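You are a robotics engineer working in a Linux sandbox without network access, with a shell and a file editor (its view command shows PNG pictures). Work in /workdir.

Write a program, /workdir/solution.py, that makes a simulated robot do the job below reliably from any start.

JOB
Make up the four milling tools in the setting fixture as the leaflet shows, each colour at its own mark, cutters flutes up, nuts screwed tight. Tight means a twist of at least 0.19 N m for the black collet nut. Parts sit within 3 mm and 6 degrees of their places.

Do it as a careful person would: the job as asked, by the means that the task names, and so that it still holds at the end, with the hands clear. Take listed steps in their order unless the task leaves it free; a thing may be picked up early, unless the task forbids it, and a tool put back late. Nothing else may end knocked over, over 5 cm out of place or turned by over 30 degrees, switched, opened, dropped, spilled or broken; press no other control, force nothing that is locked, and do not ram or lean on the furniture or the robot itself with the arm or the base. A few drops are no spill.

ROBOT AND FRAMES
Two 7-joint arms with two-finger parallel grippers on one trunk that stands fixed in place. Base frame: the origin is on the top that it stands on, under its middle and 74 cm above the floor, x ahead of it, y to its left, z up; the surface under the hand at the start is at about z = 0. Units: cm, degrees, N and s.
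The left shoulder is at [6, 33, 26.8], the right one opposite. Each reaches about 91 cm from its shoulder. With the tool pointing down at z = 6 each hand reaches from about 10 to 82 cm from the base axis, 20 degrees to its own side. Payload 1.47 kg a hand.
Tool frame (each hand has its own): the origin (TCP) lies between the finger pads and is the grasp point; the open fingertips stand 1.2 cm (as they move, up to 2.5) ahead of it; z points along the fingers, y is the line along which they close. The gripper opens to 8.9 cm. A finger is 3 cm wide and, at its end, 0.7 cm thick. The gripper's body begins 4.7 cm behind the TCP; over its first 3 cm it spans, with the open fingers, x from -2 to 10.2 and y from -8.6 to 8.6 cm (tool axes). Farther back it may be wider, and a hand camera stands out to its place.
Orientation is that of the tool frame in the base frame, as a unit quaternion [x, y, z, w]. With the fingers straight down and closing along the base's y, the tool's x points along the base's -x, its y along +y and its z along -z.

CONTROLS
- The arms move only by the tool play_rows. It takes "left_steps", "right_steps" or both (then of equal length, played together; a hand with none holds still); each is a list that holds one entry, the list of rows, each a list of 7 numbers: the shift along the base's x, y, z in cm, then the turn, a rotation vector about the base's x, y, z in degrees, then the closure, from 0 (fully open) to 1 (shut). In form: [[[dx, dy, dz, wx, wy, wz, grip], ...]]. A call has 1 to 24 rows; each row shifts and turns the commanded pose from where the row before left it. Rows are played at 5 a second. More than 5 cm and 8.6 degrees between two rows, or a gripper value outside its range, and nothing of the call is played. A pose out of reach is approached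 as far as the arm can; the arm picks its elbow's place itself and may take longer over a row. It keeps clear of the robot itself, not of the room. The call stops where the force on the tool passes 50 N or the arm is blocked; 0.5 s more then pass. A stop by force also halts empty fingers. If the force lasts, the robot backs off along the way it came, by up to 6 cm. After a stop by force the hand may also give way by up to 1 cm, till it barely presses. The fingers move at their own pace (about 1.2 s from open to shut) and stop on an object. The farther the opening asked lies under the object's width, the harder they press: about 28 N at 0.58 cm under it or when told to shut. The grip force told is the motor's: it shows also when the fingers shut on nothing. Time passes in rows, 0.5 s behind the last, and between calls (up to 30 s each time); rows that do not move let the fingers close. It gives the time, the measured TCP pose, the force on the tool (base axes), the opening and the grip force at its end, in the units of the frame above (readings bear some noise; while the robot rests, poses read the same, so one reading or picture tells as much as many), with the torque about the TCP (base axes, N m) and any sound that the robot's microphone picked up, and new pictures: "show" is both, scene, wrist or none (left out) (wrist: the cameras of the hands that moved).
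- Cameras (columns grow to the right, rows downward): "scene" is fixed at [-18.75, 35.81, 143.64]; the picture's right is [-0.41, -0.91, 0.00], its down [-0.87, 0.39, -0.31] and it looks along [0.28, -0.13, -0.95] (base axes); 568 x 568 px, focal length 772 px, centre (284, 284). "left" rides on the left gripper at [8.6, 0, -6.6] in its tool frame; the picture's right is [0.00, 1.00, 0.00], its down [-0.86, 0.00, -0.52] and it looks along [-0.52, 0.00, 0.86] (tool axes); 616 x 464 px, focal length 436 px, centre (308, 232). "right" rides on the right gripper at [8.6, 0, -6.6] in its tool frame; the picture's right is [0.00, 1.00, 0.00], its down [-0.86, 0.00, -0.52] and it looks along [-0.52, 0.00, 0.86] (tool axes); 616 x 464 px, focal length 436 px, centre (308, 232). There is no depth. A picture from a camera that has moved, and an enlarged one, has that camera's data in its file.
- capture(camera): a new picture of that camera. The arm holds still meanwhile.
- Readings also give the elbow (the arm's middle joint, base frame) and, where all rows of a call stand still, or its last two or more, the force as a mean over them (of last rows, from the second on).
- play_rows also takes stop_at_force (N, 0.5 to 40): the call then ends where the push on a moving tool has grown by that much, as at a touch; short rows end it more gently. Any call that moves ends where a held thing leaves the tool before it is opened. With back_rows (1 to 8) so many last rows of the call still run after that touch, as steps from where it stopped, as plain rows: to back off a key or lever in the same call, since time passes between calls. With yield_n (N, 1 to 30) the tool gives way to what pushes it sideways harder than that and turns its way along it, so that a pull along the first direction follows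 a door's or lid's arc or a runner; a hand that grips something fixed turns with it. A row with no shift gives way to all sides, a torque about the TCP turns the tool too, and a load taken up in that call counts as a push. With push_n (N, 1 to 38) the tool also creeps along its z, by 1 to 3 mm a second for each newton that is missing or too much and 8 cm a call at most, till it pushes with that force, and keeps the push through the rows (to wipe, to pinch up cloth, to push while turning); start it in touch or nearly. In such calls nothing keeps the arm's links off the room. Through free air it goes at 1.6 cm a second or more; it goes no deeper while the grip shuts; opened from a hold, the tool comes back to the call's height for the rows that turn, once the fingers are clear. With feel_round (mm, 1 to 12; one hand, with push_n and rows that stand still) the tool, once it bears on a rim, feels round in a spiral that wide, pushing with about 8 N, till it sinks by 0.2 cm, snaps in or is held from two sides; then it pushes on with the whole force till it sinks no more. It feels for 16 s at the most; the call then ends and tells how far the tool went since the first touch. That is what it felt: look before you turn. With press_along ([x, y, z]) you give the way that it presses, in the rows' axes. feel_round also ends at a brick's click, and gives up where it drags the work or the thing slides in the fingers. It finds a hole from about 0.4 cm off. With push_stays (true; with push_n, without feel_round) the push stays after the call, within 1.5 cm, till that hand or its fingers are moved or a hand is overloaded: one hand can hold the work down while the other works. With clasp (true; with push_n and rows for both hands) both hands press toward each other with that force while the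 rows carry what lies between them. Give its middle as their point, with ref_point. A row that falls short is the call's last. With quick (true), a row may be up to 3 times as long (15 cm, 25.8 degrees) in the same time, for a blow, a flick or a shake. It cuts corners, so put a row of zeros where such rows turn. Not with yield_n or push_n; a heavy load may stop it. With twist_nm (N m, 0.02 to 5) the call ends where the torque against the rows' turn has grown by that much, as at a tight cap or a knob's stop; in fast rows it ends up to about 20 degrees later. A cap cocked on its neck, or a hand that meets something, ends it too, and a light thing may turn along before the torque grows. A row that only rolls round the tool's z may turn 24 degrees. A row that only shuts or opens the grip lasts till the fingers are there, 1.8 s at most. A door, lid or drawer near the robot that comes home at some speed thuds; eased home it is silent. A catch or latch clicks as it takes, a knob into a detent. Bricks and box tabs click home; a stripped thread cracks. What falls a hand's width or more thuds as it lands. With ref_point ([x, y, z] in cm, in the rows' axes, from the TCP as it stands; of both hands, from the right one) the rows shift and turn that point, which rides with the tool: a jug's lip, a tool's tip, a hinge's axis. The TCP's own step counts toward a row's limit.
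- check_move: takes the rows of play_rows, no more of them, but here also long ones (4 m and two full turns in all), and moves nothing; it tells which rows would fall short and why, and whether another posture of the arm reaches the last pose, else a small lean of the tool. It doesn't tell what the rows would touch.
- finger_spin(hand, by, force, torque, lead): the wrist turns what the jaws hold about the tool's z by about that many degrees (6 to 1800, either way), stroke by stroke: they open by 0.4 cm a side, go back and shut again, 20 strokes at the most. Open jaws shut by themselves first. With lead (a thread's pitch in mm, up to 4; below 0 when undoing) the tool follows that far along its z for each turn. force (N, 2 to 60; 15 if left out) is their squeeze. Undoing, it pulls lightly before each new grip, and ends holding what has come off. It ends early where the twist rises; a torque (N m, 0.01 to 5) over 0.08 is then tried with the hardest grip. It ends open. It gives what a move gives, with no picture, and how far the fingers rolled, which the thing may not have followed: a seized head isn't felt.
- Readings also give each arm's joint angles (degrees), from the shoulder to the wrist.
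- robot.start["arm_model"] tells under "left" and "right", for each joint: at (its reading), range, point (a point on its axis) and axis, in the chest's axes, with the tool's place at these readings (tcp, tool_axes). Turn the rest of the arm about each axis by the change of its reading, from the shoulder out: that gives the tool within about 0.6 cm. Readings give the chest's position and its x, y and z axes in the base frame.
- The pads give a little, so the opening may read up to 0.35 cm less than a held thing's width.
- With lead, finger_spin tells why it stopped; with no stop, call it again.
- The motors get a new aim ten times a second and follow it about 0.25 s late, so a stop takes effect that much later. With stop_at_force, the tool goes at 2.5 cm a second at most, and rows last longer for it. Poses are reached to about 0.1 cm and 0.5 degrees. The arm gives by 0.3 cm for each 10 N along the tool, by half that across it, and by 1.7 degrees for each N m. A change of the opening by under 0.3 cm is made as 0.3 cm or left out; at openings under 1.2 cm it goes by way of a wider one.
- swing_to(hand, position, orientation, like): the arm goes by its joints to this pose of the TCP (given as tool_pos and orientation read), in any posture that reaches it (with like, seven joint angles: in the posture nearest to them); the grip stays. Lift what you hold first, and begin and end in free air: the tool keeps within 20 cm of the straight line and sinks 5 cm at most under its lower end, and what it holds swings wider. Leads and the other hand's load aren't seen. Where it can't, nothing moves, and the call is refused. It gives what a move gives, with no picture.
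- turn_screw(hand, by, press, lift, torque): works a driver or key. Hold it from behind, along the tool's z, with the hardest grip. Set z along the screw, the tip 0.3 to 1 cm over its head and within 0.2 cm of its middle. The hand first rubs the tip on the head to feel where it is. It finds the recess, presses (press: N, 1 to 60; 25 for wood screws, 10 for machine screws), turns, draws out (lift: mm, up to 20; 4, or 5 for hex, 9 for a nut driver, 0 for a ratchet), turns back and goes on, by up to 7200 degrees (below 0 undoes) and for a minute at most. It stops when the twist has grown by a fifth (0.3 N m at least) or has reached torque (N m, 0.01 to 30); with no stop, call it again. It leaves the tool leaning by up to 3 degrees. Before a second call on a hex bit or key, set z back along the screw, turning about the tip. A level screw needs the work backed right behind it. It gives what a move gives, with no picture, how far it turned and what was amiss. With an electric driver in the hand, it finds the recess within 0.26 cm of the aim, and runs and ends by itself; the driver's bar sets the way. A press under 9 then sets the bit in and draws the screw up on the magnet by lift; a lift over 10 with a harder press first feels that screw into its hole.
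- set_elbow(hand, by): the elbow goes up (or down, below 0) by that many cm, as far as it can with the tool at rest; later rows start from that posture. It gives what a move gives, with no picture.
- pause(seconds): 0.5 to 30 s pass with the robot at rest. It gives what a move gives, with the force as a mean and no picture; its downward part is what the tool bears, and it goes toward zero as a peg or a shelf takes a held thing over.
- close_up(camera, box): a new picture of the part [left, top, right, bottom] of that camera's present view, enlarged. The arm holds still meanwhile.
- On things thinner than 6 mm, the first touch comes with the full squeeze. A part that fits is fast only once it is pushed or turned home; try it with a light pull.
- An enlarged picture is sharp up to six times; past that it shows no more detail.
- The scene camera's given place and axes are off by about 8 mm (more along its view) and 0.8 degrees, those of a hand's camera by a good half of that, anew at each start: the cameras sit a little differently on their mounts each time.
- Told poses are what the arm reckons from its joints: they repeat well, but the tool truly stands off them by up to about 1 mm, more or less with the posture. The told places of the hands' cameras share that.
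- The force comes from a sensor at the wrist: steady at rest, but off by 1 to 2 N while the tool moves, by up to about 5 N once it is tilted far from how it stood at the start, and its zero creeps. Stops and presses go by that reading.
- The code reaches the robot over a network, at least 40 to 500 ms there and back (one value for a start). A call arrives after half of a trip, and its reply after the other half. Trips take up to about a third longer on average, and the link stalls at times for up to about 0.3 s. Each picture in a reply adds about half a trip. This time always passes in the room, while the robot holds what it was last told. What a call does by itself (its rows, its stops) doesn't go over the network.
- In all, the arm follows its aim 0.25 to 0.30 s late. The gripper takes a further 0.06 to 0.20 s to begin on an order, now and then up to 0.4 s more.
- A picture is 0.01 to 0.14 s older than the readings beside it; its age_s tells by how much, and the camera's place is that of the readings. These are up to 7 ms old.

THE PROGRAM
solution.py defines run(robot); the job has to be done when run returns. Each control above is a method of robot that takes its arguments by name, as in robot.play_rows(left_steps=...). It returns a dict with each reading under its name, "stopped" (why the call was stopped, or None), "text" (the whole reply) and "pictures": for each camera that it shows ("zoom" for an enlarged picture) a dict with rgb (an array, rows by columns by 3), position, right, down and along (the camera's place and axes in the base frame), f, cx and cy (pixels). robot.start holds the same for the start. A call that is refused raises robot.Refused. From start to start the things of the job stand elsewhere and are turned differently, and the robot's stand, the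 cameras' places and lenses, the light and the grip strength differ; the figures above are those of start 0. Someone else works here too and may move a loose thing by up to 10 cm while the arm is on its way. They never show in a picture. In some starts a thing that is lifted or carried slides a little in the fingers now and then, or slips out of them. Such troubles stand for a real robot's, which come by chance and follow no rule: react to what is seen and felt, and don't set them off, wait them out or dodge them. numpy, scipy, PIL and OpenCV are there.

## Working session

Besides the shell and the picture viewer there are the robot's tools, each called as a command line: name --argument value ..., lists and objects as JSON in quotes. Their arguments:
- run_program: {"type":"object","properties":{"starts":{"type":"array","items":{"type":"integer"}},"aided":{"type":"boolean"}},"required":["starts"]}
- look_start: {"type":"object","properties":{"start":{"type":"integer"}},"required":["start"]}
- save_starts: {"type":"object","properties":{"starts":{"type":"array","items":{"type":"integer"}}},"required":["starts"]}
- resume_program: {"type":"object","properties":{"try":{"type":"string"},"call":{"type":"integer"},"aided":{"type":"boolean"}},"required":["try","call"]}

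Start 0 reads:
time_s: 0.0
left_tool_pos: [34.73, 53.85, 36.24]
left_orientation: [0.0, 1.0, 0.0, 0.0]
left_force: [0.0, 0.0, 0.0]
left_ft_torque: [0.0, 0.0, 0.0]
left_width: 8.88
left_gripper_force: 0.0
left_joint angles: [-55.9, -24.5, 15.3, 117.7, 6.3, 86.1, 137.6]
left_elbow: [2.9, 26.02, 55.6]
right_tool_pos: [38.72, 5.53, 33.22]
right_orientation: [0.0, 1.0, -0.001, 0.0]
right_force: [0.0, 0.0, 0.0]
right_ft_torque: [0.0, 0.0, 0.0]
right_width: 8.88
right_gripper_force: 0.0
right_joint angles: [45.7, 5.4, 4.2, 93.4, -0.5, 81.3, -130.0]
right_elbow: [11.28, -27.01, 55.5]
chest position: [0.0, -0.0, 26.8]
chest axes: [[1.0, 0.0, 0.0], [0.0, 1.0, 0.0], [0.0, 0.0, 1.0]]
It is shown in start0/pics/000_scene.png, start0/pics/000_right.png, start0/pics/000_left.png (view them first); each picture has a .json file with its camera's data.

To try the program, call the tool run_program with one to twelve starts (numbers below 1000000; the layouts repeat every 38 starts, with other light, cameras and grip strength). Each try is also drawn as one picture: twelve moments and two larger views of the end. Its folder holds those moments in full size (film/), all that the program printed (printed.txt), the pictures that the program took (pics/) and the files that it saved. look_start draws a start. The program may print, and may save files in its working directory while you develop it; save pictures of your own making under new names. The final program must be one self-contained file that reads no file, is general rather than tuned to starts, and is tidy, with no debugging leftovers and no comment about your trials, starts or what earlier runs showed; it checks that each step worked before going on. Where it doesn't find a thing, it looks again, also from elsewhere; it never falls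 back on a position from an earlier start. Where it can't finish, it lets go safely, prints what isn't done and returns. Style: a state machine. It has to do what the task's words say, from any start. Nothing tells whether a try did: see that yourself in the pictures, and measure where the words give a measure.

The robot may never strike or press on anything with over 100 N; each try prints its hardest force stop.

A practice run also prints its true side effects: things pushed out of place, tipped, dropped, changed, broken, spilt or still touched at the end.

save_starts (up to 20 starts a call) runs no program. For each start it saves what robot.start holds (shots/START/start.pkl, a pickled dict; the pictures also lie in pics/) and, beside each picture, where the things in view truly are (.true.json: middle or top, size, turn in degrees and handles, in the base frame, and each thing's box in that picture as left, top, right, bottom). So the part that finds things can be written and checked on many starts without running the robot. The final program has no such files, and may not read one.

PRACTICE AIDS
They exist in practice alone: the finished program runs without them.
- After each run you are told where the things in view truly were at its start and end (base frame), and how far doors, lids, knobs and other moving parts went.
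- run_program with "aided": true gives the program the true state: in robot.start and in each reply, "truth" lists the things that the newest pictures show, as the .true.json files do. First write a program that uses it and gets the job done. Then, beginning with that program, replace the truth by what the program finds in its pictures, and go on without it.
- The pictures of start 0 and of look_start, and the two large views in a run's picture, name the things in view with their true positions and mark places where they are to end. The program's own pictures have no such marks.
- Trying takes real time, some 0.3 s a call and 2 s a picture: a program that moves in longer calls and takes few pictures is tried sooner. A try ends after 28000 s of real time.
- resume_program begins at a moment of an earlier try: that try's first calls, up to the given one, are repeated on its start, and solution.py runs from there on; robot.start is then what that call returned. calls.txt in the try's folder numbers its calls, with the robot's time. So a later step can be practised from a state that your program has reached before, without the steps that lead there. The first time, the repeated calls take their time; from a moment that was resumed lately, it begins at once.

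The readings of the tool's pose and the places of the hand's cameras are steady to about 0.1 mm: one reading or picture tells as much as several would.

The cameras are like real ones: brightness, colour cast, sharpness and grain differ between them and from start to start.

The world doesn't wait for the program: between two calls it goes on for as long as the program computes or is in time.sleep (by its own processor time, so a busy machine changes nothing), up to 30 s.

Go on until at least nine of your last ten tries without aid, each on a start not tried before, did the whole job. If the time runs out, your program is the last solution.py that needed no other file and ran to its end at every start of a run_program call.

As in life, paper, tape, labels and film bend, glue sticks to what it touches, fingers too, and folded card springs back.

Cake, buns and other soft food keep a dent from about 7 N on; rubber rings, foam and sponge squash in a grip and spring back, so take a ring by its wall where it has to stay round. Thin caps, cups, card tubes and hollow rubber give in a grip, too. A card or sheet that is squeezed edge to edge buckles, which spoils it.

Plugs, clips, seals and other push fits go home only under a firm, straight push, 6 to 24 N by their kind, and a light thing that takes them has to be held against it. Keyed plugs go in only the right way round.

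```bash
cd /workdir; ls -laR . | head -50; cat start0/pics/*.json; nproc; free -g; python3 -c "import numpy, scipy, cv2, PIL; print(numpy.__version__, scipy.__version__, cv2.__version__, PIL.__version__)"; python3 --version
```

```text
.:
total 16
drwxr-xr-x  4 agent agent 4096 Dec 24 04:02 .
drwxr-xr-x 22 root  root  4096 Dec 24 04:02 ..
drwxr-xr-x  2 agent agent 4096 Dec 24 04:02 pics
drwxr-xr-x  3 agent agent 4096 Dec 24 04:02 start0

./pics:
total 8
drwxr-xr-x 2 agent agent 4096 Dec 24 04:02 .
drwxr-xr-x 4 agent agent 4096 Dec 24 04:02 ..

./start0:
total 12
drwxr-xr-x 3 agent agent 4096 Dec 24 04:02 .
drwxr-xr-x 4 agent agent 4096 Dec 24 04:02 ..
drwxr-xr-x 2 agent agent 4096 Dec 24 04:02 pics

./start0/pics:
total 1084
drwxr-xr-x 2 agent agent   4096 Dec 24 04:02 .
drwxr-xr-x 3 agent agent   4096 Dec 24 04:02 ..
-rw-r--r-- 1 agent agent    190 Jan  1  1970 000_left.json
-rw-r--r-- 1 agent agent 351852 Jan  1  1970 000_left.png
-rw-r--r-- 1 agent agent    189 Jan  1  1970 000_right.json
-rw-r--r-- 1 agent agent 317906 Jan  1  1970 000_right.png
-rw-r--r-- 1 agent agent    198 Jan  1  1970 000_scene.json
-rw-r--r-- 1 agent agent 416513 Jan  1  1970 000_scene.png
{"position": [26.07, 53.84, 42.91], "right": [-0.0, 1.0, 0.0009], "down": [0.8558, -0.0005, 0.5172], "along": [0.5172, 0.0007, -0.8558], "f": 435.7, "cx": 308.0, "cy": 232.0, "age_s": 0.037}{"position": [30.0, 5.48, 39.77], "right": [-0.0, 1.0, -0.0011], "down": [0.8557, 0.0005, 0.5174], "along": [0.5174, -0.0009, -0.8557], "f": 435.7, "cx": 308.0, "cy": 232.0, "age_s": 0.044}{"position": [-18.75, 35.81, 143.64], "right": [-0.4135, -0.9105, 0.0], "down": [-0.8671, 0.3938, -0.3051], "along": [0.2778, -0.1261, -0.9523], "f": 771.7, "cx": 284.0, "cy": 284.0, "age_s": 0.105}2
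               total        used        free      shared  buff/cache   available
Mem:               3           0           3           0           0           3
Swap:              0           0           0
2.3.5 1.16.1 4.12.0 12.3.0
Python 3.13.15
```

View /workdir/start0/pics/000_scene.png

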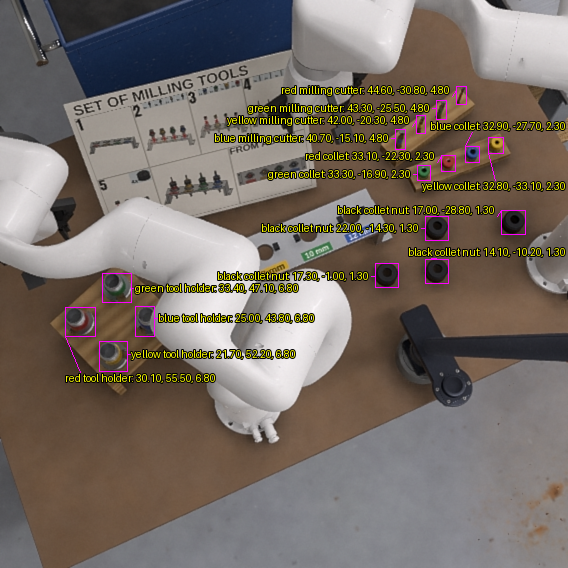

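View /workdir/start0/pics/000_right.png

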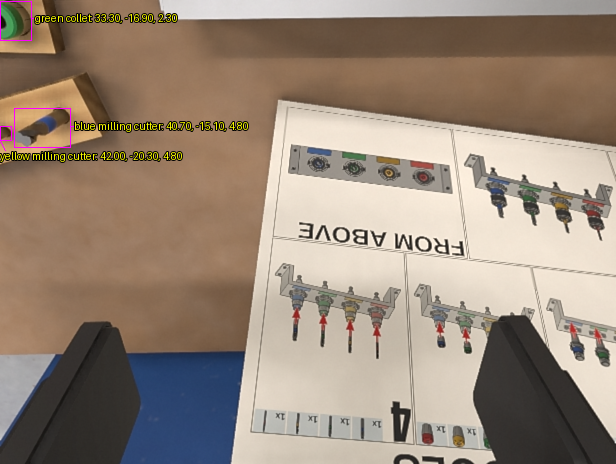

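View /workdir/start0/pics/000_left.png

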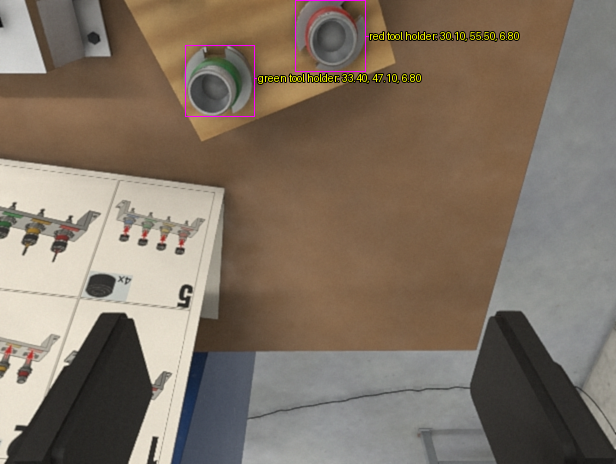

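save_starts --starts '[0,1,2,3,4,5,6,7,8,9,10,11,12,13,14,15,16,17,18,19]'

```text
shots/0: start.pkl, pics/000_scene.true.json, pics/000_right.true.json, pics/000_left.true.json
shots/1: start.pkl, pics/000_scene.true.json, pics/000_right.true.json, pics/000_left.true.json
shots/2: start.pkl, pics/000_scene.true.json, pics/000_right.true.json, pics/000_left.true.json
shots/3: start.pkl, pics/000_scene.true.json, pics/000_right.true.json, pics/000_left.true.json
shots/4: start.pkl, pics/000_scene.true.json, pics/000_right.true.json, pics/000_left.true.json
shots/5: start.pkl, pics/000_scene.true.json, pics/000_right.true.json, pics/000_left.true.json
shots/6: start.pkl, pics/000_scene.true.json, pics/000_right.true.json, pics/000_left.true.json
shots/7: start.pkl, pics/000_scene.true.json, pics/000_right.true.json, pics/000_left.true.json
shots/8: start.pkl, pics/000_scene.true.json, pics/000_right.true.json, pics/000_left.true.json
shots/9: start.pkl, pics/000_scene.true.json, pics/000_right.true.json, pics/000_left.true.json
shots/10: start.pkl, pics/000_scene.true.json, pics/000_right.true.json, pics/000_left.true.json
shots/11: start.pkl, pics/000_scene.true.json, pics/000_right.true.json, pics/000_left.true.json
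shots/12: start.pkl, pics/000_scene.true.json, pics/000_right.true.json, pics/000_left.true.json
shots/13: start.pkl, pics/000_scene.true.json, pics/000_right.true.json, pics/000_left.true.json
shots/14: start.pkl, pics/000_scene.true.json, pics/000_right.true.json, pics/000_left.true.json
shots/15: start.pkl, pics/000_scene.true.json, pics/000_right.true.json, pics/000_left.true.json
shots/16: start.pkl, pics/000_scene.true.json, pics/000_right.true.json, pics/000_left.true.json
shots/17: start.pkl, pics/000_scene.true.json, pics/000_right.true.json, pics/000_left.true.json
shots/18: start.pkl, pics/000_scene.true.json, pics/000_right.true.json, pics/000_left.true.json
shots/19: start.pkl, pics/000_scene.true.json, pics/000_right.true.json, pics/000_left.true.json
```

look_start --start 1

```text
time_s: 0.0
left_tool_pos: [35.48, 55.13, 35.74]
left_orientation: [0.001, 1.0, 0.002, 0.0]
left_force: [0.0, 0.0, 0.0]
left_ft_torque: [0.0, 0.0, 0.0]
left_width: 8.88
left_gripper_force: 0.1
left_joint angles: [-51.0, -21.6, 11.3, 116.6, 4.0, 84.5, 139.0]
left_elbow: [2.99, 27.69, 55.91]
right_tool_pos: [52.54, 0.89, 28.9]
right_orientation: [0.0, 1.0, -0.001, 0.0]
right_force: [0.0, 0.0, 0.0]
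right_ft_torque: [0.0, 0.0, 0.0]
right_width: 8.88
right_gripper_force: 0.1
right_joint angles: [19.6, 20.9, 21.0, 81.2, -7.5, 79.3, -139.3]
right_elbow: [19.49, -26.21, 52.4]
chest position: [0.0, -0.01, 26.8]
chest axes: [[1.0, 0.0, 0.0], [0.0, 1.0, 0.0], [0.0, 0.0, 1.0]]
pictures: runs/002_start1/pics/000_scene.png, runs/002_start1/pics/000_right.png, runs/002_start1/pics/000_left.png
```

```bash
cd /workdir; ls shots/0 shots/0/pics; cat shots/0/pics/000_scene.true.json; python3 -c "
import pickle
d=pickle.load(open('shots/0/start.pkl','rb'))
for k,v in d.items():
    if k!='pictures': print(k,':',v)
for k,v in d['pictures'].items(): print(k,{a:(b.shape if a=='rgb' else b) for a,b in v.items()})
"
```

```text
shots/0:
pics
start.pkl

shots/0/pics:
000_left.json
000_left.png
000_left.true.json
000_right.json
000_right.png
000_right.true.json
000_scene.json
000_scene.png
000_scene.true.json
{"time_s": 0.0, "things": [{"name": "red tool holder", "centre": [30.1, 55.5, 6.8], "size": [4.7, 5.0, 12.0], "yaw": -43.0, "tilt": 0, "foot_top_z": [0.8, 12.8], "box": [65, 307, 95, 336]}, {"name": "red collet", "centre": [33.1, -22.3, 2.3], "size": [2.5, 2.5, 3.4], "yaw": -92.0, "tilt": 0, "foot_top_z": [0.6, 4.0], "box": [441, 155, 455, 171]}, {"name": "red milling cutter", "centre": [44.6, -30.8, 4.8], "size": [0.6, 0.6, 8.0], "yaw": -76.0, "tilt": 0, "foot_top_z": [0.8, 8.8], "box": [456, 86, 466, 104]}, {"name": "yellow tool holder", "centre": [21.7, 52.2, 6.8], "size": [4.7, 5.0, 12.0], "yaw": -108.0, "tilt": 0, "foot_top_z": [0.8, 12.8], "box": [99, 341, 127, 371]}, {"name": "yellow collet", "centre": [32.8, -33.1, 2.3], "size": [2.5, 2.5, 3.4], "yaw": -92.0, "tilt": 0, "foot_top_z": [0.6, 4.0], "box": [488, 137, 503, 153]}, {"name": "yellow milling cutter", "centre": [42.0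, -20.3, 4.8], "size": [0.8, 0.8, 8.0], "yaw": -76.0, "tilt": 0, "foot_top_z": [0.8, 8.8], "box": [416, 115, 425, 133]}, {"name": "green tool holder", "centre": [33.4, 47.1, 6.8], "size": [4.7, 5.0, 12.0], "yaw": 2.0, "tilt": 0, "foot_top_z": [0.8, 12.8], "box": [102, 273, 131, 302]}, {"name": "green collet", "centre": [33.3, -16.9, 2.3], "size": [2.5, 2.5, 3.4], "yaw": -92.0, "tilt": 0, "foot_top_z": [0.6, 4.0], "box": [417, 165, 430, 180]}, {"name": "green milling cutter", "centre": [43.3, -25.5, 4.8], "size": [1.0, 1.0, 8.0], "yaw": -76.0, "tilt": 0, "foot_top_z": [0.8, 8.8], "box": [436, 100, 446, 119]}, {"name": "blue tool holder", "centre": [25.0, 43.8, 6.8], "size": [4.7, 5.0, 12.0], "yaw": -58.0, "tilt": 0, "foot_top_z": [0.8, 12.8], "box": [135, 306, 154, 336]}, {"name": "blue collet", "centre": [32.9, -27.7, 2.3], "size": [2.5, 2.5, 3.4], "yaw": -92.0, "tilt": 0, "foot_top_z": [0.6, 4.0], "box": [465, 146, 479, 162]}, {"name": "blue milling cutter", "centre": [40.7, -15.1, 4.8], "size": [1.2, 1.2, 8.0], "yaw": -76.0, "tilt": 0, "foot_top_z": [0.8, 8.8], "box": [395, 129, 405, 149]}, {"name": "black collet nut", "centre": [17.3, -1.0, 1.3], "size": [4.2, 4.2, 2.6], "yaw": 100.0, "tilt": 0, "foot_top_z": [0.0, 2.6], "box": [375, 263, 398, 287]}, {"name": "black collet nut", "centre": [14.1, -10.2, 1.3], "size": [4.2, 4.2, 2.6], "yaw": 103.0, "tilt": 0, "foot_top_z": [0.0, 2.6], "box": [425, 259, 448, 283]}, {"name": "black collet nut", "centre": [22.0, -14.3, 1.3], "size": [4.2, 4.2, 2.6], "yaw": 121.0, "tilt": 0, "foot_top_z": [0.0, 2.6], "box": [425, 216, 448, 240]}, {"name": "black collet nut", "centre": [17.0, -28.8, 1.3], "size": [4.2, 4.2, 2.6], "yaw": 58.0, "tilt": 0, "foot_top_z": [0.0, 2.6], "box": [501, 210, 525, 234]}]}stopped : None
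text : time_s: 0.0
left_tool_pos: [34.73, 53.85, 36.24]
left_orientation: [0.0, 1.0, 0.0, 0.0]
left_force: [0.0, 0.0, 0.0]
left_ft_torque: [0.0, 0.0, 0.0]
left_width: 8.88
left_gripper_force: 0.0
left_joint angles: [-55.9, -24.5, 15.3, 117.7, 6.3, 86.1, 137.6]
left_elbow: [2.9, 26.02, 55.6]
right_tool_pos: [38.72, 5.53, 33.22]
right_orientation: [0.0, 1.0, -0.001, 0.0]
right_force: [0.0, 0.0, 0.0]
right_ft_torque: [0.0, 0.0, 0.0]
right_width: 8.88
right_gripper_force: 0.0
right_joint angles: [45.7, 5.4, 4.2, 93.4, -0.5, 81.3, -130.0]
right_elbow: [11.28, -27.01, 55.5]
chest position: [0.0, -0.0, 26.8]
chest axes: [[1.0, 0.0, 0.0], [0.0, 1.0, 0.0], [0.0, 0.0, 1.0]]
time_s : 0.0
left_tool_pos : [34.73, 53.85, 36.24]
left_orientation : [0.0, 1.0, 0.0, 0.0]
left_force : [0.0, 0.0, 0.0]
left_ft_torque : [0.0, 0.0, 0.0]
left_width : 8.88
left_gripper_force : 0.0
left_joint angles : [-55.9, -24.5, 15.3, 117.7, 6.3, 86.1, 137.6]
left_elbow : [2.9, 26.02, 55.6]
right_tool_pos : [38.72, 5.53, 33.22]
right_orientation : [0.0, 1.0, -0.001, 0.0]
right_force : [0.0, 0.0, 0.0]
right_ft_torque : [0.0, 0.0, 0.0]
right_width : 8.88
right_gripper_force : 0.0
right_joint angles : [45.7, 5.4, 4.2, 93.4, -0.5, 81.3, -130.0]
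right_elbow : [11.28, -27.01, 55.5]
chest position : [0.0, -0.0, 26.8]
chest axes : [[1.0, 0.0, 0.0], [0.0, 1.0, 0.0], [0.0, 0.0, 1.0]]
arm_model : {'left': {'at': [-55.86, -24.52, 15.26, 117.65, 6.29, 86.1, 137.64], 'range': [[-175.0, 175.0], [-116.0, 118.0], [-175.0, 175.0], [-3.0, 181.0], [-175.0, 175.0], [-95.0, 178.0], [-175.0, 175.0]], 'point': [[6.0, 33.0, 0.0], [6.0, 33.0, 0.0], [-0.82, 22.94, 26.66], [2.91, 25.97, 28.76], [29.12, 48.71, 34.13], [29.12, 48.71, 34.13], [34.74, 53.83, 24.43]], 'axis': [[0.0, 0.0, -1.0], [-0.8276, 0.5613, 0.0], [0.2329, 0.3434, -0.9098], [-0.664, 0.7397, 0.1093], [-0.7375, -0.672, 0.0677], [-0.6735, 0.7392, -0.0001], [-0.0004, -0.0002, 1.0]], 'slides': [False, False, False, False, False, False, False], 'tcp': [34.75, 53.84, 9.46], 'tool_axes': [[-1.0, 0.0003, -0.0004], [0.0003, 1.0, 0.0002], [0.0004, 0.0002, -1.0]]}, 'right': {'at': [45.72, 5.36, 4.23, 93.44, -0.49, 81.29, -129.99], 'range': [[-175.0, 175.0], [-116.0, 118.0], [-175.0, 175.0], [-3.0, 181.0], [-175.0, 175.0], [-95.0, 178.0], [-175.0, 175.0]], 'point': [[6.0, -33.0, 0.0], [6.0, -33.0, 0.0], [7.91, -31.04, 29.18], [11.27, -27.04, 28.69], [33.84, -0.24, 31.11], [33.84, -0.24, 31.11], [38.73, 5.56, 21.4]], 'axis': [[0.0, 0.0, 1.0], [-0.7159, 0.6982, 0.0], [0.0652, 0.0669, 0.9956], [-0.7652, 0.6438, 0.0069], [0.6354, 0.7569, -0.1528], [-0.7661, 0.6428, -0.0016], [0.0004, -0.002, -1.0]], 'slides': [False, False, False, False, False, False, False], 'tcp': [38.73, 5.53, 6.42], 'tool_axes': [[-1.0, 0.0002, -0.0004], [0.0002, 1.0, -0.002], [0.0004, -0.002, -1.0]]}}
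scene {'position': array([-18.75,  35.81, 143.64]), 'right': array([-0.4135, -0.9105,  0.    ]), 'down': array([-0.8671,  0.3938, -0.3051]), 'along': array([ 0.2778, -0.1261, -0.9523]), 'f': 771.7, 'cx': 284.0, 'cy': 284.0, 'age_s': 0.105, 'rgb': (568, 568, 3)}
right {'position': array([30.  ,  5.48, 39.77]), 'right': array([-0.    ,  1.    , -0.0011]), 'down': array([8.557e-01, 5.000e-04, 5.174e-01]), 'along': array([ 0.5174, -0.0009, -0.8557]), 'f': 435.7, 'cx': 308.0, 'cy': 232.0, 'age_s': 0.044, 'rgb': (464, 616, 3)}
left {'position': array([26.07, 53.84, 42.91]), 'right': array([-0.e+00,  1.e+00,  9.e-04]), 'down': array([ 8.558e-01, -5.000e-04,  5.172e-01]), 'along': array([ 5.172e-01,  7.000e-04, -8.558e-01]), 'f': 435.7, 'cx': 308.0, 'cy': 232.0, 'age_s': 0.037, 'rgb': (464, 616, 3)}
```

View /workdir/runs/002_start1/pics/000_scene.png

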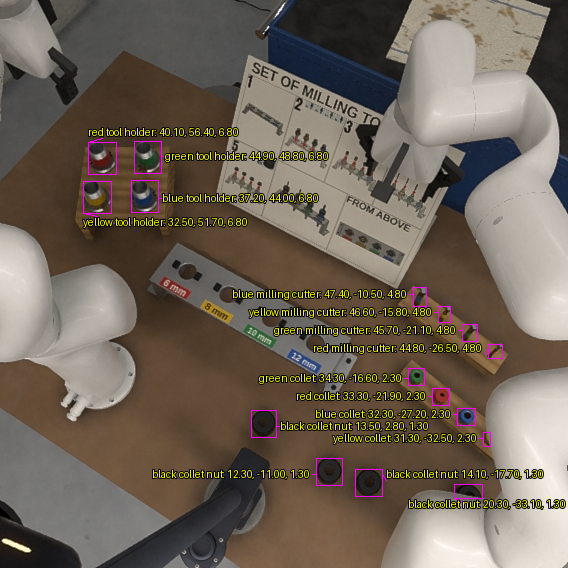

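```bash
cd /workdir; mkdir -p tmp; cat > tmp/montage.py <<'E'
import sys, cv2, numpy as np
def montage(files, out, cols=4, w=None):
    ims=[cv2.imread(f) if isinstance(f,str) else f for f in files]
    if w: ims=[cv2.resize(i,(w,int(i.shape[0]*w/i.shape[1])),interpolation=cv2.INTER_AREA) for i in ims]
    H=max(i.shape[0] for i in ims); W=max(i.shape[1] for i in ims)
    rows=(len(ims)+cols-1)//cols
    M=np.zeros((rows*H,cols*W,3),np.uint8)
    for k,i in enumerate(ims): M[k//cols*H:k//cols*H+i.shape[0],k%cols*W:k%cols*W+i.shape[1]]=i
    cv2.imwrite(out,M)
if __name__=='__main__':
    montage(sys.argv[4:],sys.argv[1],int(sys.argv[2]),int(sys.argv[3]) or None)
E
python3 tmp/montage.py tmp/m.jpg 5 400 $(for i in $(seq 0 19); do echo shots/$i/pics/000_scene.png; done)
python3 - <<'E'
import json,pickle
for s in range(20):
    d=pickle.load(open(f'/workdir/shots/{s}/start.pkl','rb'))
    print(s,d['left_tool_pos'],d['right_tool_pos'],d['pictures']['scene']['position'],d['pictures']['scene']['f'],d['pictures']['left']['f'],d['pictures']['right']['f'],d['chest position'], d['arm_model']['left']['point'][0])
    T={}
    for c in ['scene']:
        for t in json.load(open(f'/workdir/shots/{s}/pics/000_{c}.true.json'))['things']:
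            T.setdefault(t['name'].split()[-1],[]).append(t['name'][0]+'%.0f,%.0f'%tuple(t['centre'][:2]))
    print('   ',' | '.join(k+' '+' '.join(v) for k,v in T.items()))
E
```

```text
0 [34.73, 53.85, 36.24] [38.72, 5.53, 33.22] [-18.75  35.81 143.64] 771.7 435.7 435.7 [0.0, -0.0, 26.8] [6.0, 33.0, 0.0]
    holder r30,56 y22,52 g33,47 b25,44 | collet r33,-22 y33,-33 g33,-17 b33,-28 | cutter r45,-31 y42,-20 g43,-26 b41,-15 | nut b17,-1 b14,-10 b22,-14 b17,-29
1 [35.48, 55.13, 35.74] [52.54, 0.89, 28.9] [ -5.26 -10.16 109.18] 603.2 435.7 435.7 [0.0, -0.01, 26.8] [6.0, 33.0, 0.0]
    holder r40,56 y32,52 g45,49 b37,44 | collet r33,-22 y31,-32 g34,-17 b32,-27 | cutter r45,-26 y47,-16 g46,-21 b47,-10 | nut b14,3 b12,-11 b14,-18 b20,-33
2 [35.55, 51.17, 34.03] [46.2, 3.49, 28.62] [  4.54  40.44 108.32] 567.5 435.7 435.7 [-0.0, -0.0, 26.81] [6.0, 33.0, 0.0]
    holder r40,49 y31,53 g36,41 b28,45 | collet r30,-18 y30,-29 g30,-13 b30,-24 | cutter r46,-29 y44,-18 g45,-24 b43,-13 | nut b18,-5 b14,-13 b15,-23 b24,-37
3 [36.3, 28.69, 36.58] [46.16, -3.33, 36.96] [-25.01  42.35  88.11] 482.4 435.7 435.7 [-0.01, -0.0, 26.81] [6.0, 33.0, 0.0]
    holder r28,38 y20,35 g31,29 b22,27 | collet r33,-38 y32,-49 g34,-33 b32,-44 | cutter r47,-48 y45,-38 g46,-43 b44,-32 | nut b18,-30 b19,-38 b18,-45 | leaflet l59,4
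4 [35.35, 54.2, 38.34] [38.7, 6.05, 30.24] [-12.07  54.21 140.62] 721.6 435.7 435.7 [-0.01, 0.01, 26.79] [6.0, 33.0, 0.0]
    holder r32,56 y23,57 g31,47 b22,48 | collet r33,-16 y34,-27 g32,-11 b34,-22 | cutter r44,-28 y44,-17 g44,-22 b44,-12 | nut b12,-4 b18,-13 b13,-21 b22,-32
5 [38.87, 53.66, 35.83] [39.13, 1.68, 38.05] [-9.04  0.41 78.05] 266.6 435.7 435.7 [-0.01, 0.01, 26.77] [6.0, 33.0, 0.0]
    collet r31,-29 y32,-40 g31,-24 b32,-34 | cutter y42,-20 g42,-25 b43,-15 | holder g29,35 b20,34 | nut b12,-20 b21,-18 b22,-31 b18,-39 | leaflet l51,16 | stand h24,39 | block c42,-23
6 [39.98, 47.81, 33.12] [31.64, 5.2, 37.8] [-14.54   5.3  109.12] 628.6 435.7 435.7 [-0.02, 0.0, 26.82] [6.0, 33.0, 0.0]
    holder r46,48 y37,45 g48,39 b40,36 | collet r33,-26 y32,-37 g33,-21 b32,-31 | cutter r44,-40 y46,-29 g45,-34 b46,-23 | nut b19,-10 b25,-26 b17,-25 b18,-33
7 [35.21, 30.05, 38.04] [38.75, -5.61, 32.84] [-51.07  46.89 117.63] 735.6 435.7 435.7 [0.0, -0.0, 26.79] [6.0, 33.0, 0.0]
    holder r36,37 y27,34 g38,29 b30,26 | collet r33,-42 y34,-53 g32,-37 b33,-48 | cutter r44,-50 y44,-39 g44,-45 b45,-34 | nut b16,-20 b16,-38 b23,-36 | leaflet l55,-4
8 [35.2, 17.29, 37.19] [37.97, -9.66, 30.32] [-8.63 -1.22 78.53] 252.4 435.7 435.7 [-0.01, 0.0, 26.79] [6.0, 33.0, 0.0]
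    holder r39,30 y30,32 g37,21 b28,23 | collet r32,-36 y33,-47 g31,-30 b32,-41 | cutter g49,-41 b43,-32 | nut b19,-26 b18,-39 b25,-42 | leaflet l60,-3 | stand h33,26 | block c32,-39
9 [38.18, 45.69, 30.52] [38.49, 7.18, 30.62] [ -2.75  25.03 113.18] 523.4 435.7 435.7 [-0.0, 0.01, 26.8] [6.0, 33.0, 0.0]
    holder r41,56 y32,54 g43,48 b34,46 | collet r32,-22 y33,-33 g32,-17 b32,-28 | cutter r43,-31 y42,-20 g43,-26 b42,-15 | nut b16,-11 b24,-12 b15,-23 b21,-29
10 [38.42, 7.7, 37.94] [35.1, -30.14, 32.87] [99.66 55.39 80.5 ] 457.8 435.7 435.7 [0.01, 0.0, 26.78] [6.0, 33.0, 0.0]
    holder r37,-42 y46,-40 g35,-33 b44,-31 | collet r33,38 y33,48 g34,32 b33,43 | cutter r23,46 y20,35 g21,40 b18,30 | nut b50,12 b48,22 b43,28 b50,44
11 [43.69, 30.66, 28.79] [38.27, -8.38, 29.13] [  4.   -95.01  58.54] 548.5 435.7 435.7 [-0.0, 0.01, 26.79] [6.0, 33.0, 0.0]
    holder r45,32 y38,36 g41,24 b33,29 | collet r32,-38 y34,-49 g31,-33 b33,-44 | cutter r44,-39 y43,-28 g43,-34 b42,-23 | nut b16,-18 b16,-32 b18,-39 b13,-54
12 [35.75, 37.73, 32.86] [38.94, 4.15, 30.28] [ -7.43 -11.69 106.86] 594.1 435.7 435.7 [0.0, 0.0, 26.8] [6.0, 33.0, 0.0]
    holder r26,55 y18,51 g30,48 b23,43 | collet r32,-19 y30,-30 g33,-14 b31,-25 | cutter r45,-19 y43,-9 g44,-14 b42,-3 | nut b11,-8 b20,-8 b11,-20 b17,-27
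13 [38.45, 7.38, 28.36] [36.47, -28.48, 31.36] [-51.73 -94.26 101.75] 630.0 435.7 435.7 [0.0, -0.01, 26.8] [6.0, 33.0, 0.0]
    holder r25,21 y17,19 g28,13 b20,10 | collet r32,-51 y33,-62 g31,-46 b32,-57 | cutter r43,-63 y44,-52 g44,-57 b44,-47 | nut b20,-29 b17,-46 b15,-54 b16,-61
14 [39.82, 50.46, 37.82] [38.87, 4.37, 33.01] [-13.24   4.11 113.12] 467.8 435.7 435.7 [-0.0, -0.02, 26.8] [6.0, 33.0, 0.0]
    holder r26,53 g28,44 | collet r32,-15 y32,-26 g32,-10 b32,-21 | cutter r45,-31 y43,-21 g44,-26 b42,-15 | nut b13,3 b13,-17 b22,-18 b32,-36 | leaflet l50,12 | stand h22,47
15 [38.98, 42.22, 35.8] [31.91, 3.13, 37.34] [-9.75  2.18 77.74] 232.8 435.7 435.7 [-0.0, 0.02, 26.81] [6.0, 33.0, 0.0]
    holder r33,56 g31,48 | collet r34,-19 y34,-29 g35,-13 b34,-24 | cutter r43,-27 y47,-17 g45,-22 b48,-12 | nut b12,1 b19,-8 b14,-20 b20,-29 | stand h28,53 | leaflet l52,18
16 [38.84, 4.56, 32.26] [36.11, -28.94, 32.27] [-12.21  28.47  96.06] 610.6 435.7 435.7 [-0.02, -0.01, 26.8] [6.0, 33.0, 0.0]
    holder r27,24 y18,21 g29,15 b21,12 | collet r34,-47 y34,-58 g34,-41 b34,-52 | cutter r47,-57 y44,-47 g45,-52 b43,-42 | nut b17,-27 b13,-42 b26,-43 b22,-60
17 [37.91, 51.7, 34.21] [46.28, 0.3, 32.93] [-10.53  10.29 112.23] 541.5 435.7 435.7 [-0.0, -0.02, 26.81] [6.0, 33.0, 0.0]
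    holder r42,49 y34,46 g45,40 b36,38 | collet r35,-32 y35,-42 g35,-26 b35,-37 | cutter r44,-39 y44,-28 g44,-33 b45,-23 | nut b17,-18 b17,-27 b28,-34 b19,-42
18 [40.07, 45.06, 34.49] [46.3, 1.36, 34.8] [  3.47  12.85 113.58] 613.0 435.7 435.7 [0.01, 0.02, 26.81] [6.0, 33.0, 0.0]
    holder r30,43 g30,34 b21,34 | collet r32,-30 y32,-41 g32,-25 b32,-36 | cutter r42,-28 y42,-17 g42,-22 b43,-11 | nut b22,-19 b11,-20 b17,-38 b25,-48 | leaflet l59,4
19 [44.27, 46.31, 27.33] [38.69, 5.7, 28.71] [-9.94  2.16 77.59] 222.7 435.7 435.7 [-0.01, 0.0, 26.8] [6.0, 33.0, 0.0]
    collet r34,-15 y34,-26 g34,-10 b34,-21 | cutter y48,-18 g49,-23 b46,-13 | nut b12,-2 b11,-15 b26,-25 b22,-19 | leaflet l53,23 | block c34,-18 c48,-21
```

View /workdir/tmp/m.jpg

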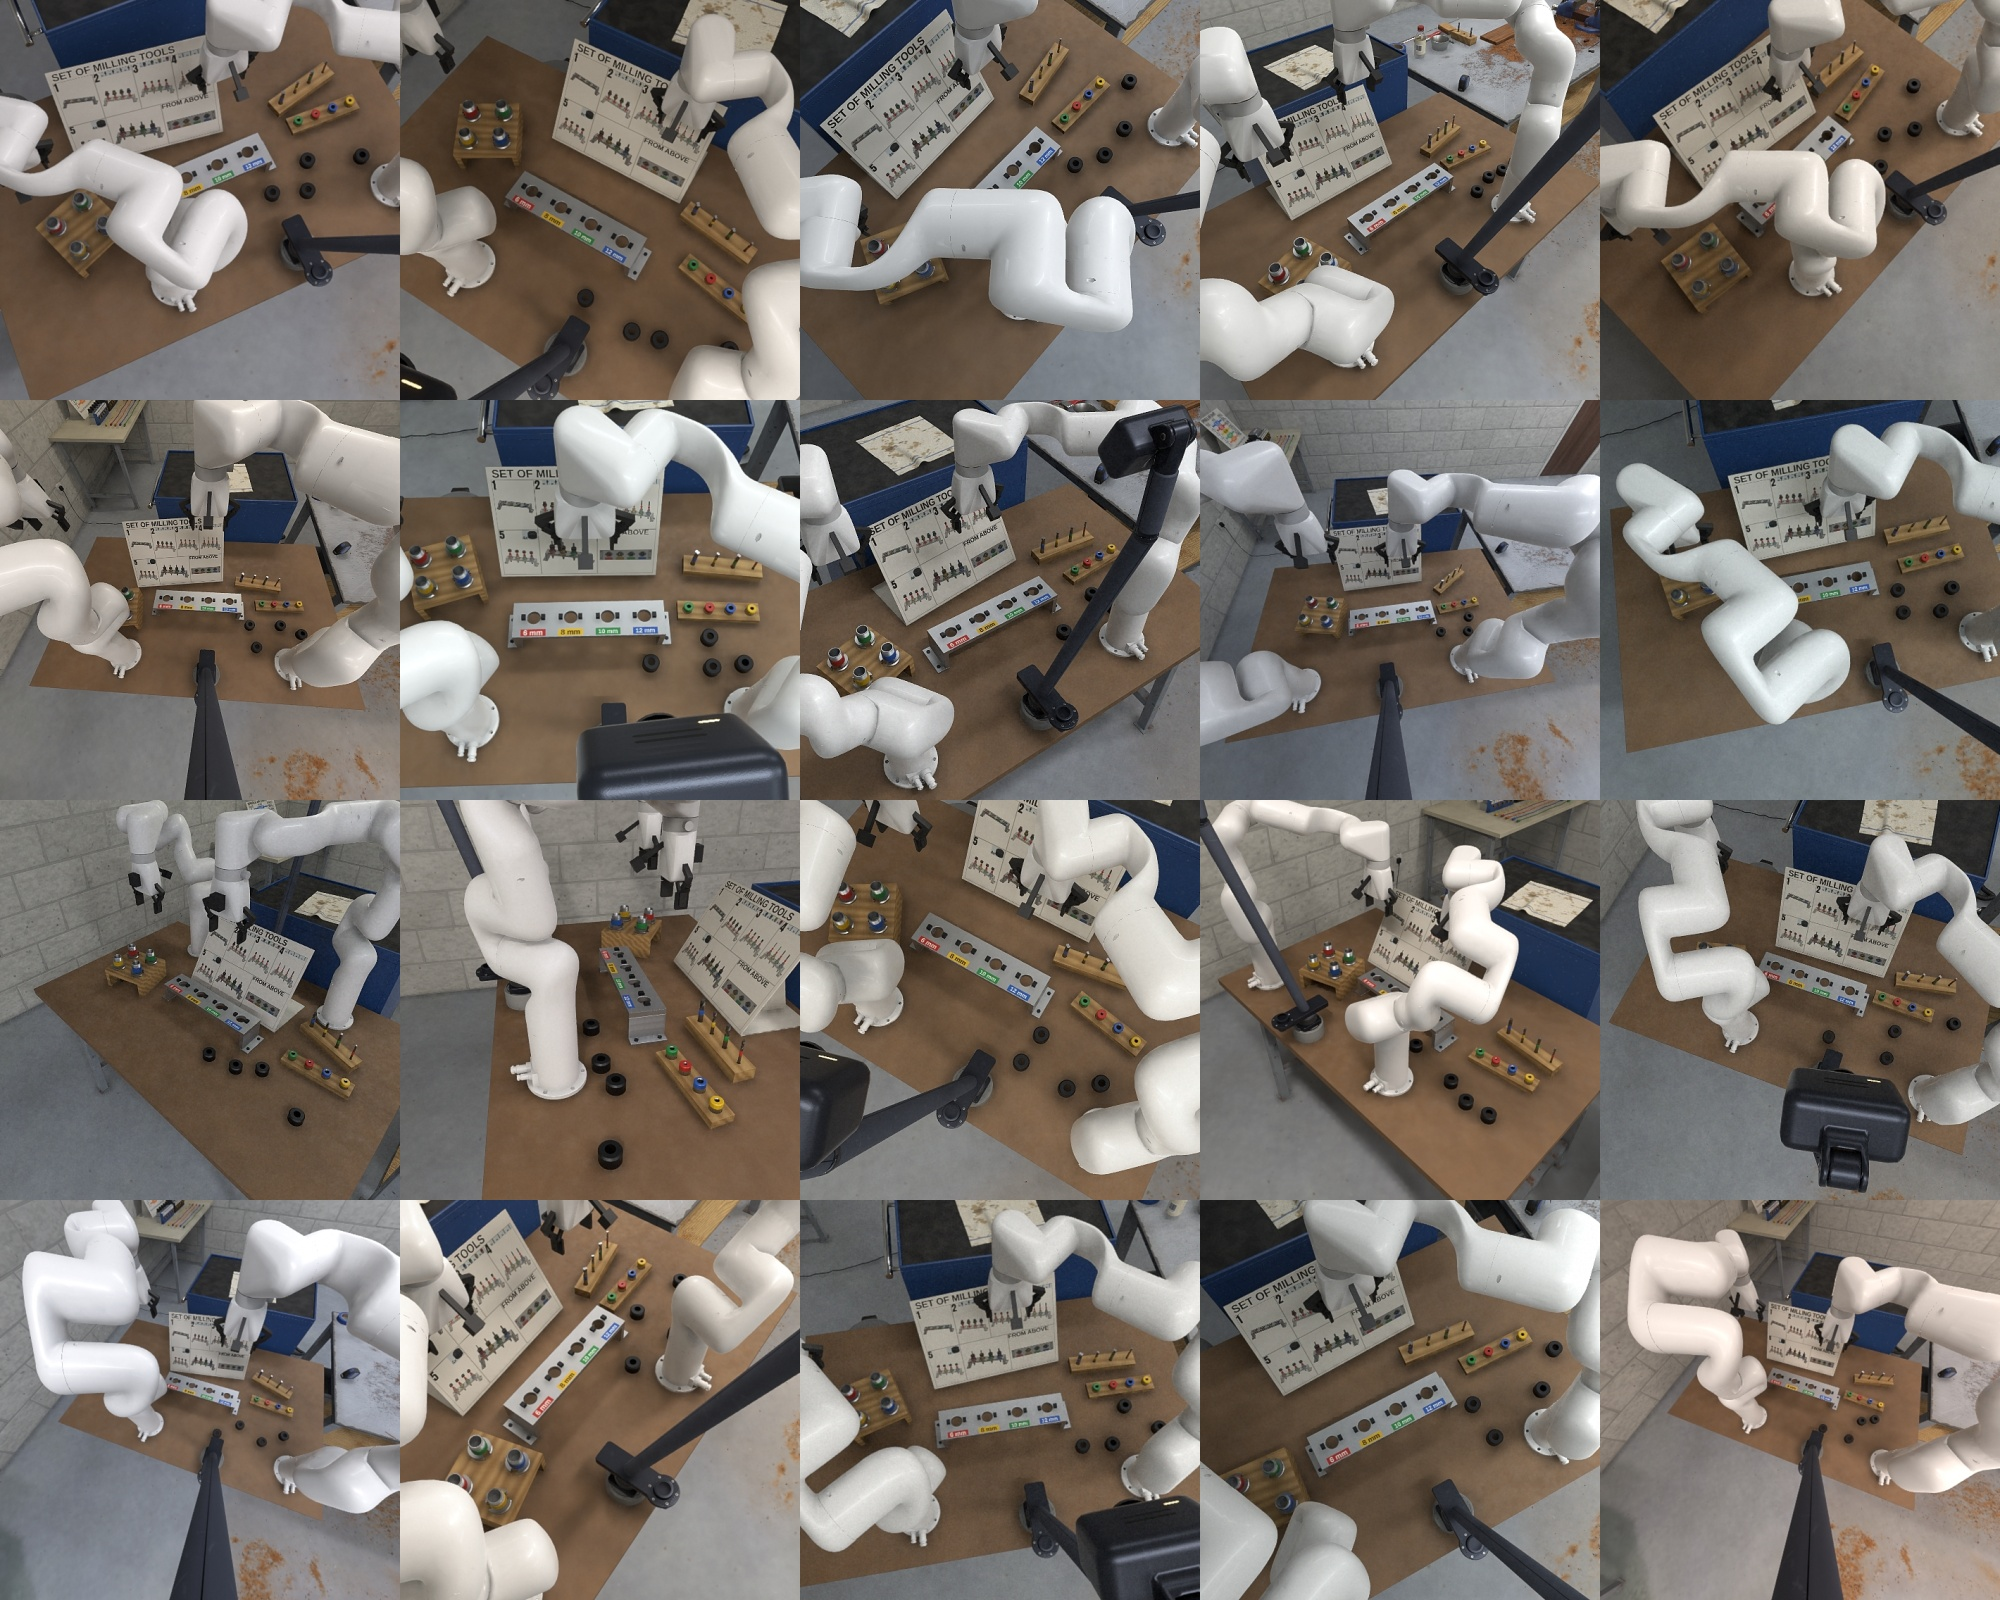

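save_starts --starts '[20,21,22,23,24,25,26,27,28,29,30,31,32,33,34,35,36,37,38,48]'

```text
shots/20: start.pkl, pics/000_scene.true.json, pics/000_right.true.json, pics/000_left.true.json
shots/21: start.pkl, pics/000_scene.true.json, pics/000_right.true.json, pics/000_left.true.json
shots/22: start.pkl, pics/000_scene.true.json, pics/000_right.true.json, pics/000_left.true.json
shots/23: start.pkl, pics/000_scene.true.json, pics/000_right.true.json, pics/000_left.true.json
shots/24: start.pkl, pics/000_scene.true.json, pics/000_right.true.json, pics/000_left.true.json
shots/25: start.pkl, pics/000_scene.true.json, pics/000_right.true.json, pics/000_left.true.json
shots/26: start.pkl, pics/000_scene.true.json, pics/000_right.true.json, pics/000_left.true.json
shots/27: start.pkl, pics/000_scene.true.json, pics/000_right.true.json, pics/000_left.true.json
shots/28: start.pkl, pics/000_scene.true.json, pics/000_right.true.json, pics/000_left.true.json
shots/29: start.pkl, pics/000_scene.true.json, pics/000_right.true.json, pics/000_left.true.json
shots/30: start.pkl, pics/000_scene.true.json, pics/000_right.true.json, pics/000_left.true.json
shots/31: start.pkl, pics/000_scene.true.json, pics/000_right.true.json, pics/000_left.true.json
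shots/32: start.pkl, pics/000_scene.true.json, pics/000_right.true.json, pics/000_left.true.json
shots/33: start.pkl, pics/000_scene.true.json, pics/000_right.true.json, pics/000_left.true.json
shots/34: start.pkl, pics/000_scene.true.json, pics/000_right.true.json, pics/000_left.true.json
shots/35: start.pkl, pics/000_scene.true.json, pics/000_right.true.json, pics/000_left.true.json
shots/36: start.pkl, pics/000_scene.true.json, pics/000_right.true.json, pics/000_left.true.json
shots/37: start.pkl, pics/000_scene.true.json, pics/000_right.true.json, pics/000_left.true.json
shots/38: start.pkl, pics/000_scene.true.json, pics/000_right.true.json, pics/000_left.true.json
shots/48: start.pkl, pics/000_scene.true.json, pics/000_right.true.json, pics/000_left.true.json
```

```bash
cd /workdir; python3 tmp/montage.py tmp/m.jpg 5 400 $(for i in $(seq 20 38) 48; do echo shots/$i/pics/000_scene.png; done)
python3 - <<'E'
import json,pickle
for s in list(range(20,39))+[48]:
    d=pickle.load(open(f'/workdir/shots/{s}/start.pkl','rb'))
    print(s,d['left_tool_pos'],d['right_tool_pos'],d['pictures']['scene']['position'],d['pictures']['scene']['f'])
    T={}
    for c in ['scene']:
        for t in json.load(open(f'/workdir/shots/{s}/pics/000_{c}.true.json'))['things']:
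            T.setdefault(t['name'].split()[-1],[]).append(t['name'][0]+'%.0f,%.0f'%tuple(t['centre'][:2]))
    print('   ',' | '.join(k+' '+' '.join(v) for k,v in T.items()))
seen={}
import glob
for f in glob.glob('/workdir/shots/*/pics/*.true.json'):
    for t in json.load(open(f))['things']:
        seen.setdefault(t['name'],[]).append(t)
for k,v in seen.items():
    print(k,len(v),set((tuple(t['size']),tuple(t.get('foot_top_z',[]))) for t in v), {a for t in v for a in t}-{'name','centre','size','yaw','tilt','foot_top_z','box'})
E
```

```text
20 [38.16, 8.88, 30.35] [33.91, -19.54, 36.34] [  0.81   1.27 114.81] 484.4
    holder r41,27 y32,26 g42,18 b33,17 | collet r34,-47 y34,-58 g34,-41 b34,-52 | cutter y50,-48 g53,-53 b48,-43 | nut b18,-32 b13,-48 b22,-50 b12,-57 | stand h37,22
21 [39.89, 50.14, 28.18] [38.9, 4.42, 31.49] [-15.75   7.77 109.93] 485.1
    holder r32,44 g33,35 | collet r33,-27 y33,-38 g33,-22 b33,-33 | cutter r42,-41 y41,-30 g42,-36 b41,-25 | nut b20,-20 b26,-29 b19,-29 b24,-44 | leaflet l54,10 | stand h28,39
22 [35.9, 53.11, 36.28] [38.39, 7.62, 35.74] [ -5.9   16.96 110.58] 504.6
    holder r52,52 y43,55 g48,44 b40,47 | collet r31,-16 y33,-27 g31,-11 b32,-22 | cutter r41,-29 y44,-19 g42,-24 b45,-14 | nut b19,-5 b12,-7 b14,-22 b20,-34
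23 [32.33, 44.34, 37.32] [38.76, 5.57, 33.29] [ 0.41 85.92 84.61] 780.3
    holder r36,56 y28,53 g40,48 b32,44 | collet r33,-18 y31,-29 g33,-13 b32,-24 | cutter r51,-30 y49,-19 g50,-25 b48,-14 | nut b24,-16 b22,-24 | stand h34,50 | leaflet l57,23
24 [35.56, 53.29, 35.2] [31.9, 2.87, 37.89] [  4.07 103.76  34.96] 523.2
    holder r49,52 y41,54 g47,43 b39,45 | collet r32,-21 y30,-31 g33,-15 b31,-26 | cutter r52,-27 y47,-17 g50,-22 b45,-12 | nut b18,-2 b22,-20 b19,-29 | stand h44,48
25 [37.65, 53.77, 38.3] [46.28, 1.64, 33.84] [ -9.88  -9.61 107.33] 514.9
    holder r39,57 y30,60 g36,48 b27,51 | collet r26,-18 y27,-28 g26,-12 b26,-23 | cutter r40,-18 y36,-8 g38,-13 b35,-3 | nut b11,-5 b9,-14 b18,-19 b10,-22
26 [34.74, 53.86, 32.96] [46.2, 1.67, 36.62] [ -6.39   7.88 116.23] 556.7
    holder r38,47 y29,49 g36,38 b27,40 | collet r31,-27 y31,-37 g31,-21 b31,-32 | cutter r43,-34 y41,-24 g42,-29 b40,-19 | nut b13,-20 b18,-28 b23,-34 b29,-45
27 [33.73, 45.35, 35.84] [46.27, 0.07, 35.29] [  3.25   3.04 111.62] 449.5
    holder r30,54 y22,51 g33,45 b25,42 | collet r32,-21 y31,-31 g32,-15 b31,-26 | cutter r42,-28 y47,-18 g44,-23 b49,-13 | nut b14,-8 b21,-11 b15,-21 b18,-32
28 [39.47, 24.17, 27.71] [37.45, -11.49, 36.1] [12.93 84.1  44.05] 764.4
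    holder r47,35 y38,34 g48,26 b39,25 | collet r34,-39 y34,-50 g33,-33 b34,-44 | cutter y49,-38 g51,-43 b48,-33 | nut b22,-31 b13,-26 b26,-40 b12,-51 | stand h43,30
29 [39.79, 47.89, 37.32] [46.25, 1.73, 36.17] [-8.85  0.25 78.22] 274.6
    holder r38,49 y30,45 g43,41 b35,37 | collet r32,-30 y34,-40 g31,-24 b33,-35 | cutter y53,-26 g52,-32 b55,-21 | nut b16,-20 b18,-26 b23,-36 b29,-47 | leaflet l50,7
30 [38.36, 8.0, 30.09] [39.1, -24.77, 34.49] [ -5.8   -7.14 112.83] 511.8
    holder r39,27 y30,27 g38,18 b30,18 | collet r31,-48 y32,-58 g30,-42 b31,-53 | cutter r43,-61 y46,-50 g45,-56 b48,-45 | nut b18,-42 b14,-50 b22,-55 | stand h34,22
31 [37.36, 11.9, 30.02] [39.41, -24.27, 34.16] [-14.42 -99.22  49.18] 639.1
    holder r41,28 y33,25 g44,20 b36,17 | collet r31,-51 y31,-62 g30,-46 b31,-56 | cutter r40,-46 y44,-36 g42,-41 b45,-31 | nut b18,-35 b11,-47 b12,-55 b20,-55
32 [40.41, 51.22, 30.92] [38.5, 7.11, 37.36] [ -7.61   1.08 114.71] 612.9
    holder r41,57 y32,56 g41,48 b32,47 | collet r30,-19 y31,-30 g30,-14 b31,-25 | cutter r44,-20 y41,-10 g42,-15 b39,-5 | nut b13,-6 b15,-16 b13,-25 b28,-37
33 [49.73, 2.77, 31.53] [39.74, -36.44, 29.79] [103.6   65.41  72.24] 488.9
    holder r31,-40 y38,-46 g36,-33 b44,-39 | collet r35,35 y35,45 g35,29 b35,40 | cutter r25,46 y24,36 g24,41 b24,30 | nut b53,12 b46,28 b42,39 b54,44
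34 [40.87, 44.35, 33.18] [46.15, 3.39, 27.65] [-18.53  14.65 109.71] 505.3
    holder r26,59 y17,59 g26,50 | collet r33,-16 y31,-26 g34,-11 b32,-21 | cutter r49,-26 y51,-16 g50,-21 b52,-11 | nut b12,-4 b13,-14 b17,-26 b20,-19 | leaflet l49,19
35 [34.91, 52.46, 34.89] [38.77, 5.63, 28.29] [-10.96  -7.22 109.51] 544.5
    holder r40,57 y31,59 g38,48 b29,50 | collet r28,-10 y28,-21 g28,-5 b28,-16 | cutter r42,-25 y42,-14 g42,-19 b42,-9 | nut b10,-6 b21,-10 b8,-21 b20,-26
36 [36.3, 48.9, 36.2] [45.41, 9.01, 29.19] [  5.06 -75.04  46.05] 480.5
    holder r43,56 y34,56 g44,48 b35,47 | collet r33,-20 y31,-31 g33,-15 b32,-26 | cutter r51,-27 y55,-17 g53,-22 b58,-12 | nut b15,-2 b15,-10 b13,-20 b24,-21
37 [39.52, 24.08, 34.56] [31.83, -4.1, 36.75] [ -3.08 -84.45  66.69] 579.4
    holder r36,36 y26,35 g36,27 b28,26 | collet r32,-37 y31,-48 g33,-32 b31,-43 | cutter r45,-38 y44,-27 g44,-33 b44,-22 | nut b20,-25 b15,-40 b22,-35 b13,-51
38 [44.2, 45.63, 29.59] [38.94, 4.2, 34.65] [  0.42 100.64  53.46] 609.4
    holder r30,56 y22,52 g33,47 b25,44 | collet r33,-22 y33,-33 g33,-17 b33,-28 | cutter r45,-31 y42,-20 g43,-26 b41,-15 | nut b17,-1 b14,-10 b22,-14 | stand h28,50
48 [38.79, 5.45, 29.42] [37.31, -27.33, 30.64] [124.41  99.27 138.07] 780.3
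    holder r37,-42 y46,-40 g35,-33 b44,-31 | collet r33,38 y33,48 g34,32 b33,43 | cutter r23,46 y20,35 g21,40 b18,30 | nut b50,12 b48,22 b43,28 b50,44
red tool holder 114 {((4.7, 5.0, 12.0), (0.8, 12.8))} set()
red collet 120 {((2.5, 2.5, 3.4), (0.6, 4.0))} set()
red milling cutter 102 {((0.6, 0.6, 8.0), (0.8, 8.8))} set()
yellow tool holder 102 {((4.7, 5.0, 12.0), (0.8, 12.8))} set()
yellow collet 120 {((2.5, 2.5, 3.4), (0.6, 4.0))} set()
yellow milling cutter 117 {((0.8, 0.8, 8.0), (0.8, 8.8))} set()
green tool holder 117 {((4.7, 5.0, 12.0), (0.8, 12.8))} set()
green collet 120 {((2.5, 2.5, 3.4), (0.6, 4.0))} set()
green milling cutter 120 {((1.0, 1.0, 8.0), (0.8, 8.8))} set()
blue tool holder 105 {((4.7, 5.0, 12.0), (0.8, 12.8))} set()
blue collet 120 {((2.5, 2.5, 3.4), (0.6, 4.0))} set()
blue milling cutter 120 {((1.2, 1.2, 8.0), (0.8, 8.8))} set()
black collet nut 456 {((4.2, 4.2, 2.6), (0.0, 2.6))} set()
leaflet 36 {((42.0, 19.3, 26.5), (0.0, 26.5))} set()
holder stand 33 {((17.0, 17.0, 7.8), (0.0, 7.8))} set()
collet block 6 {((21.2, 5.0, 1.8), (0.0, 1.8))} set()
cutter block 6 {((21.2, 5.0, 2.8), (0.0, 2.8))} set()
```

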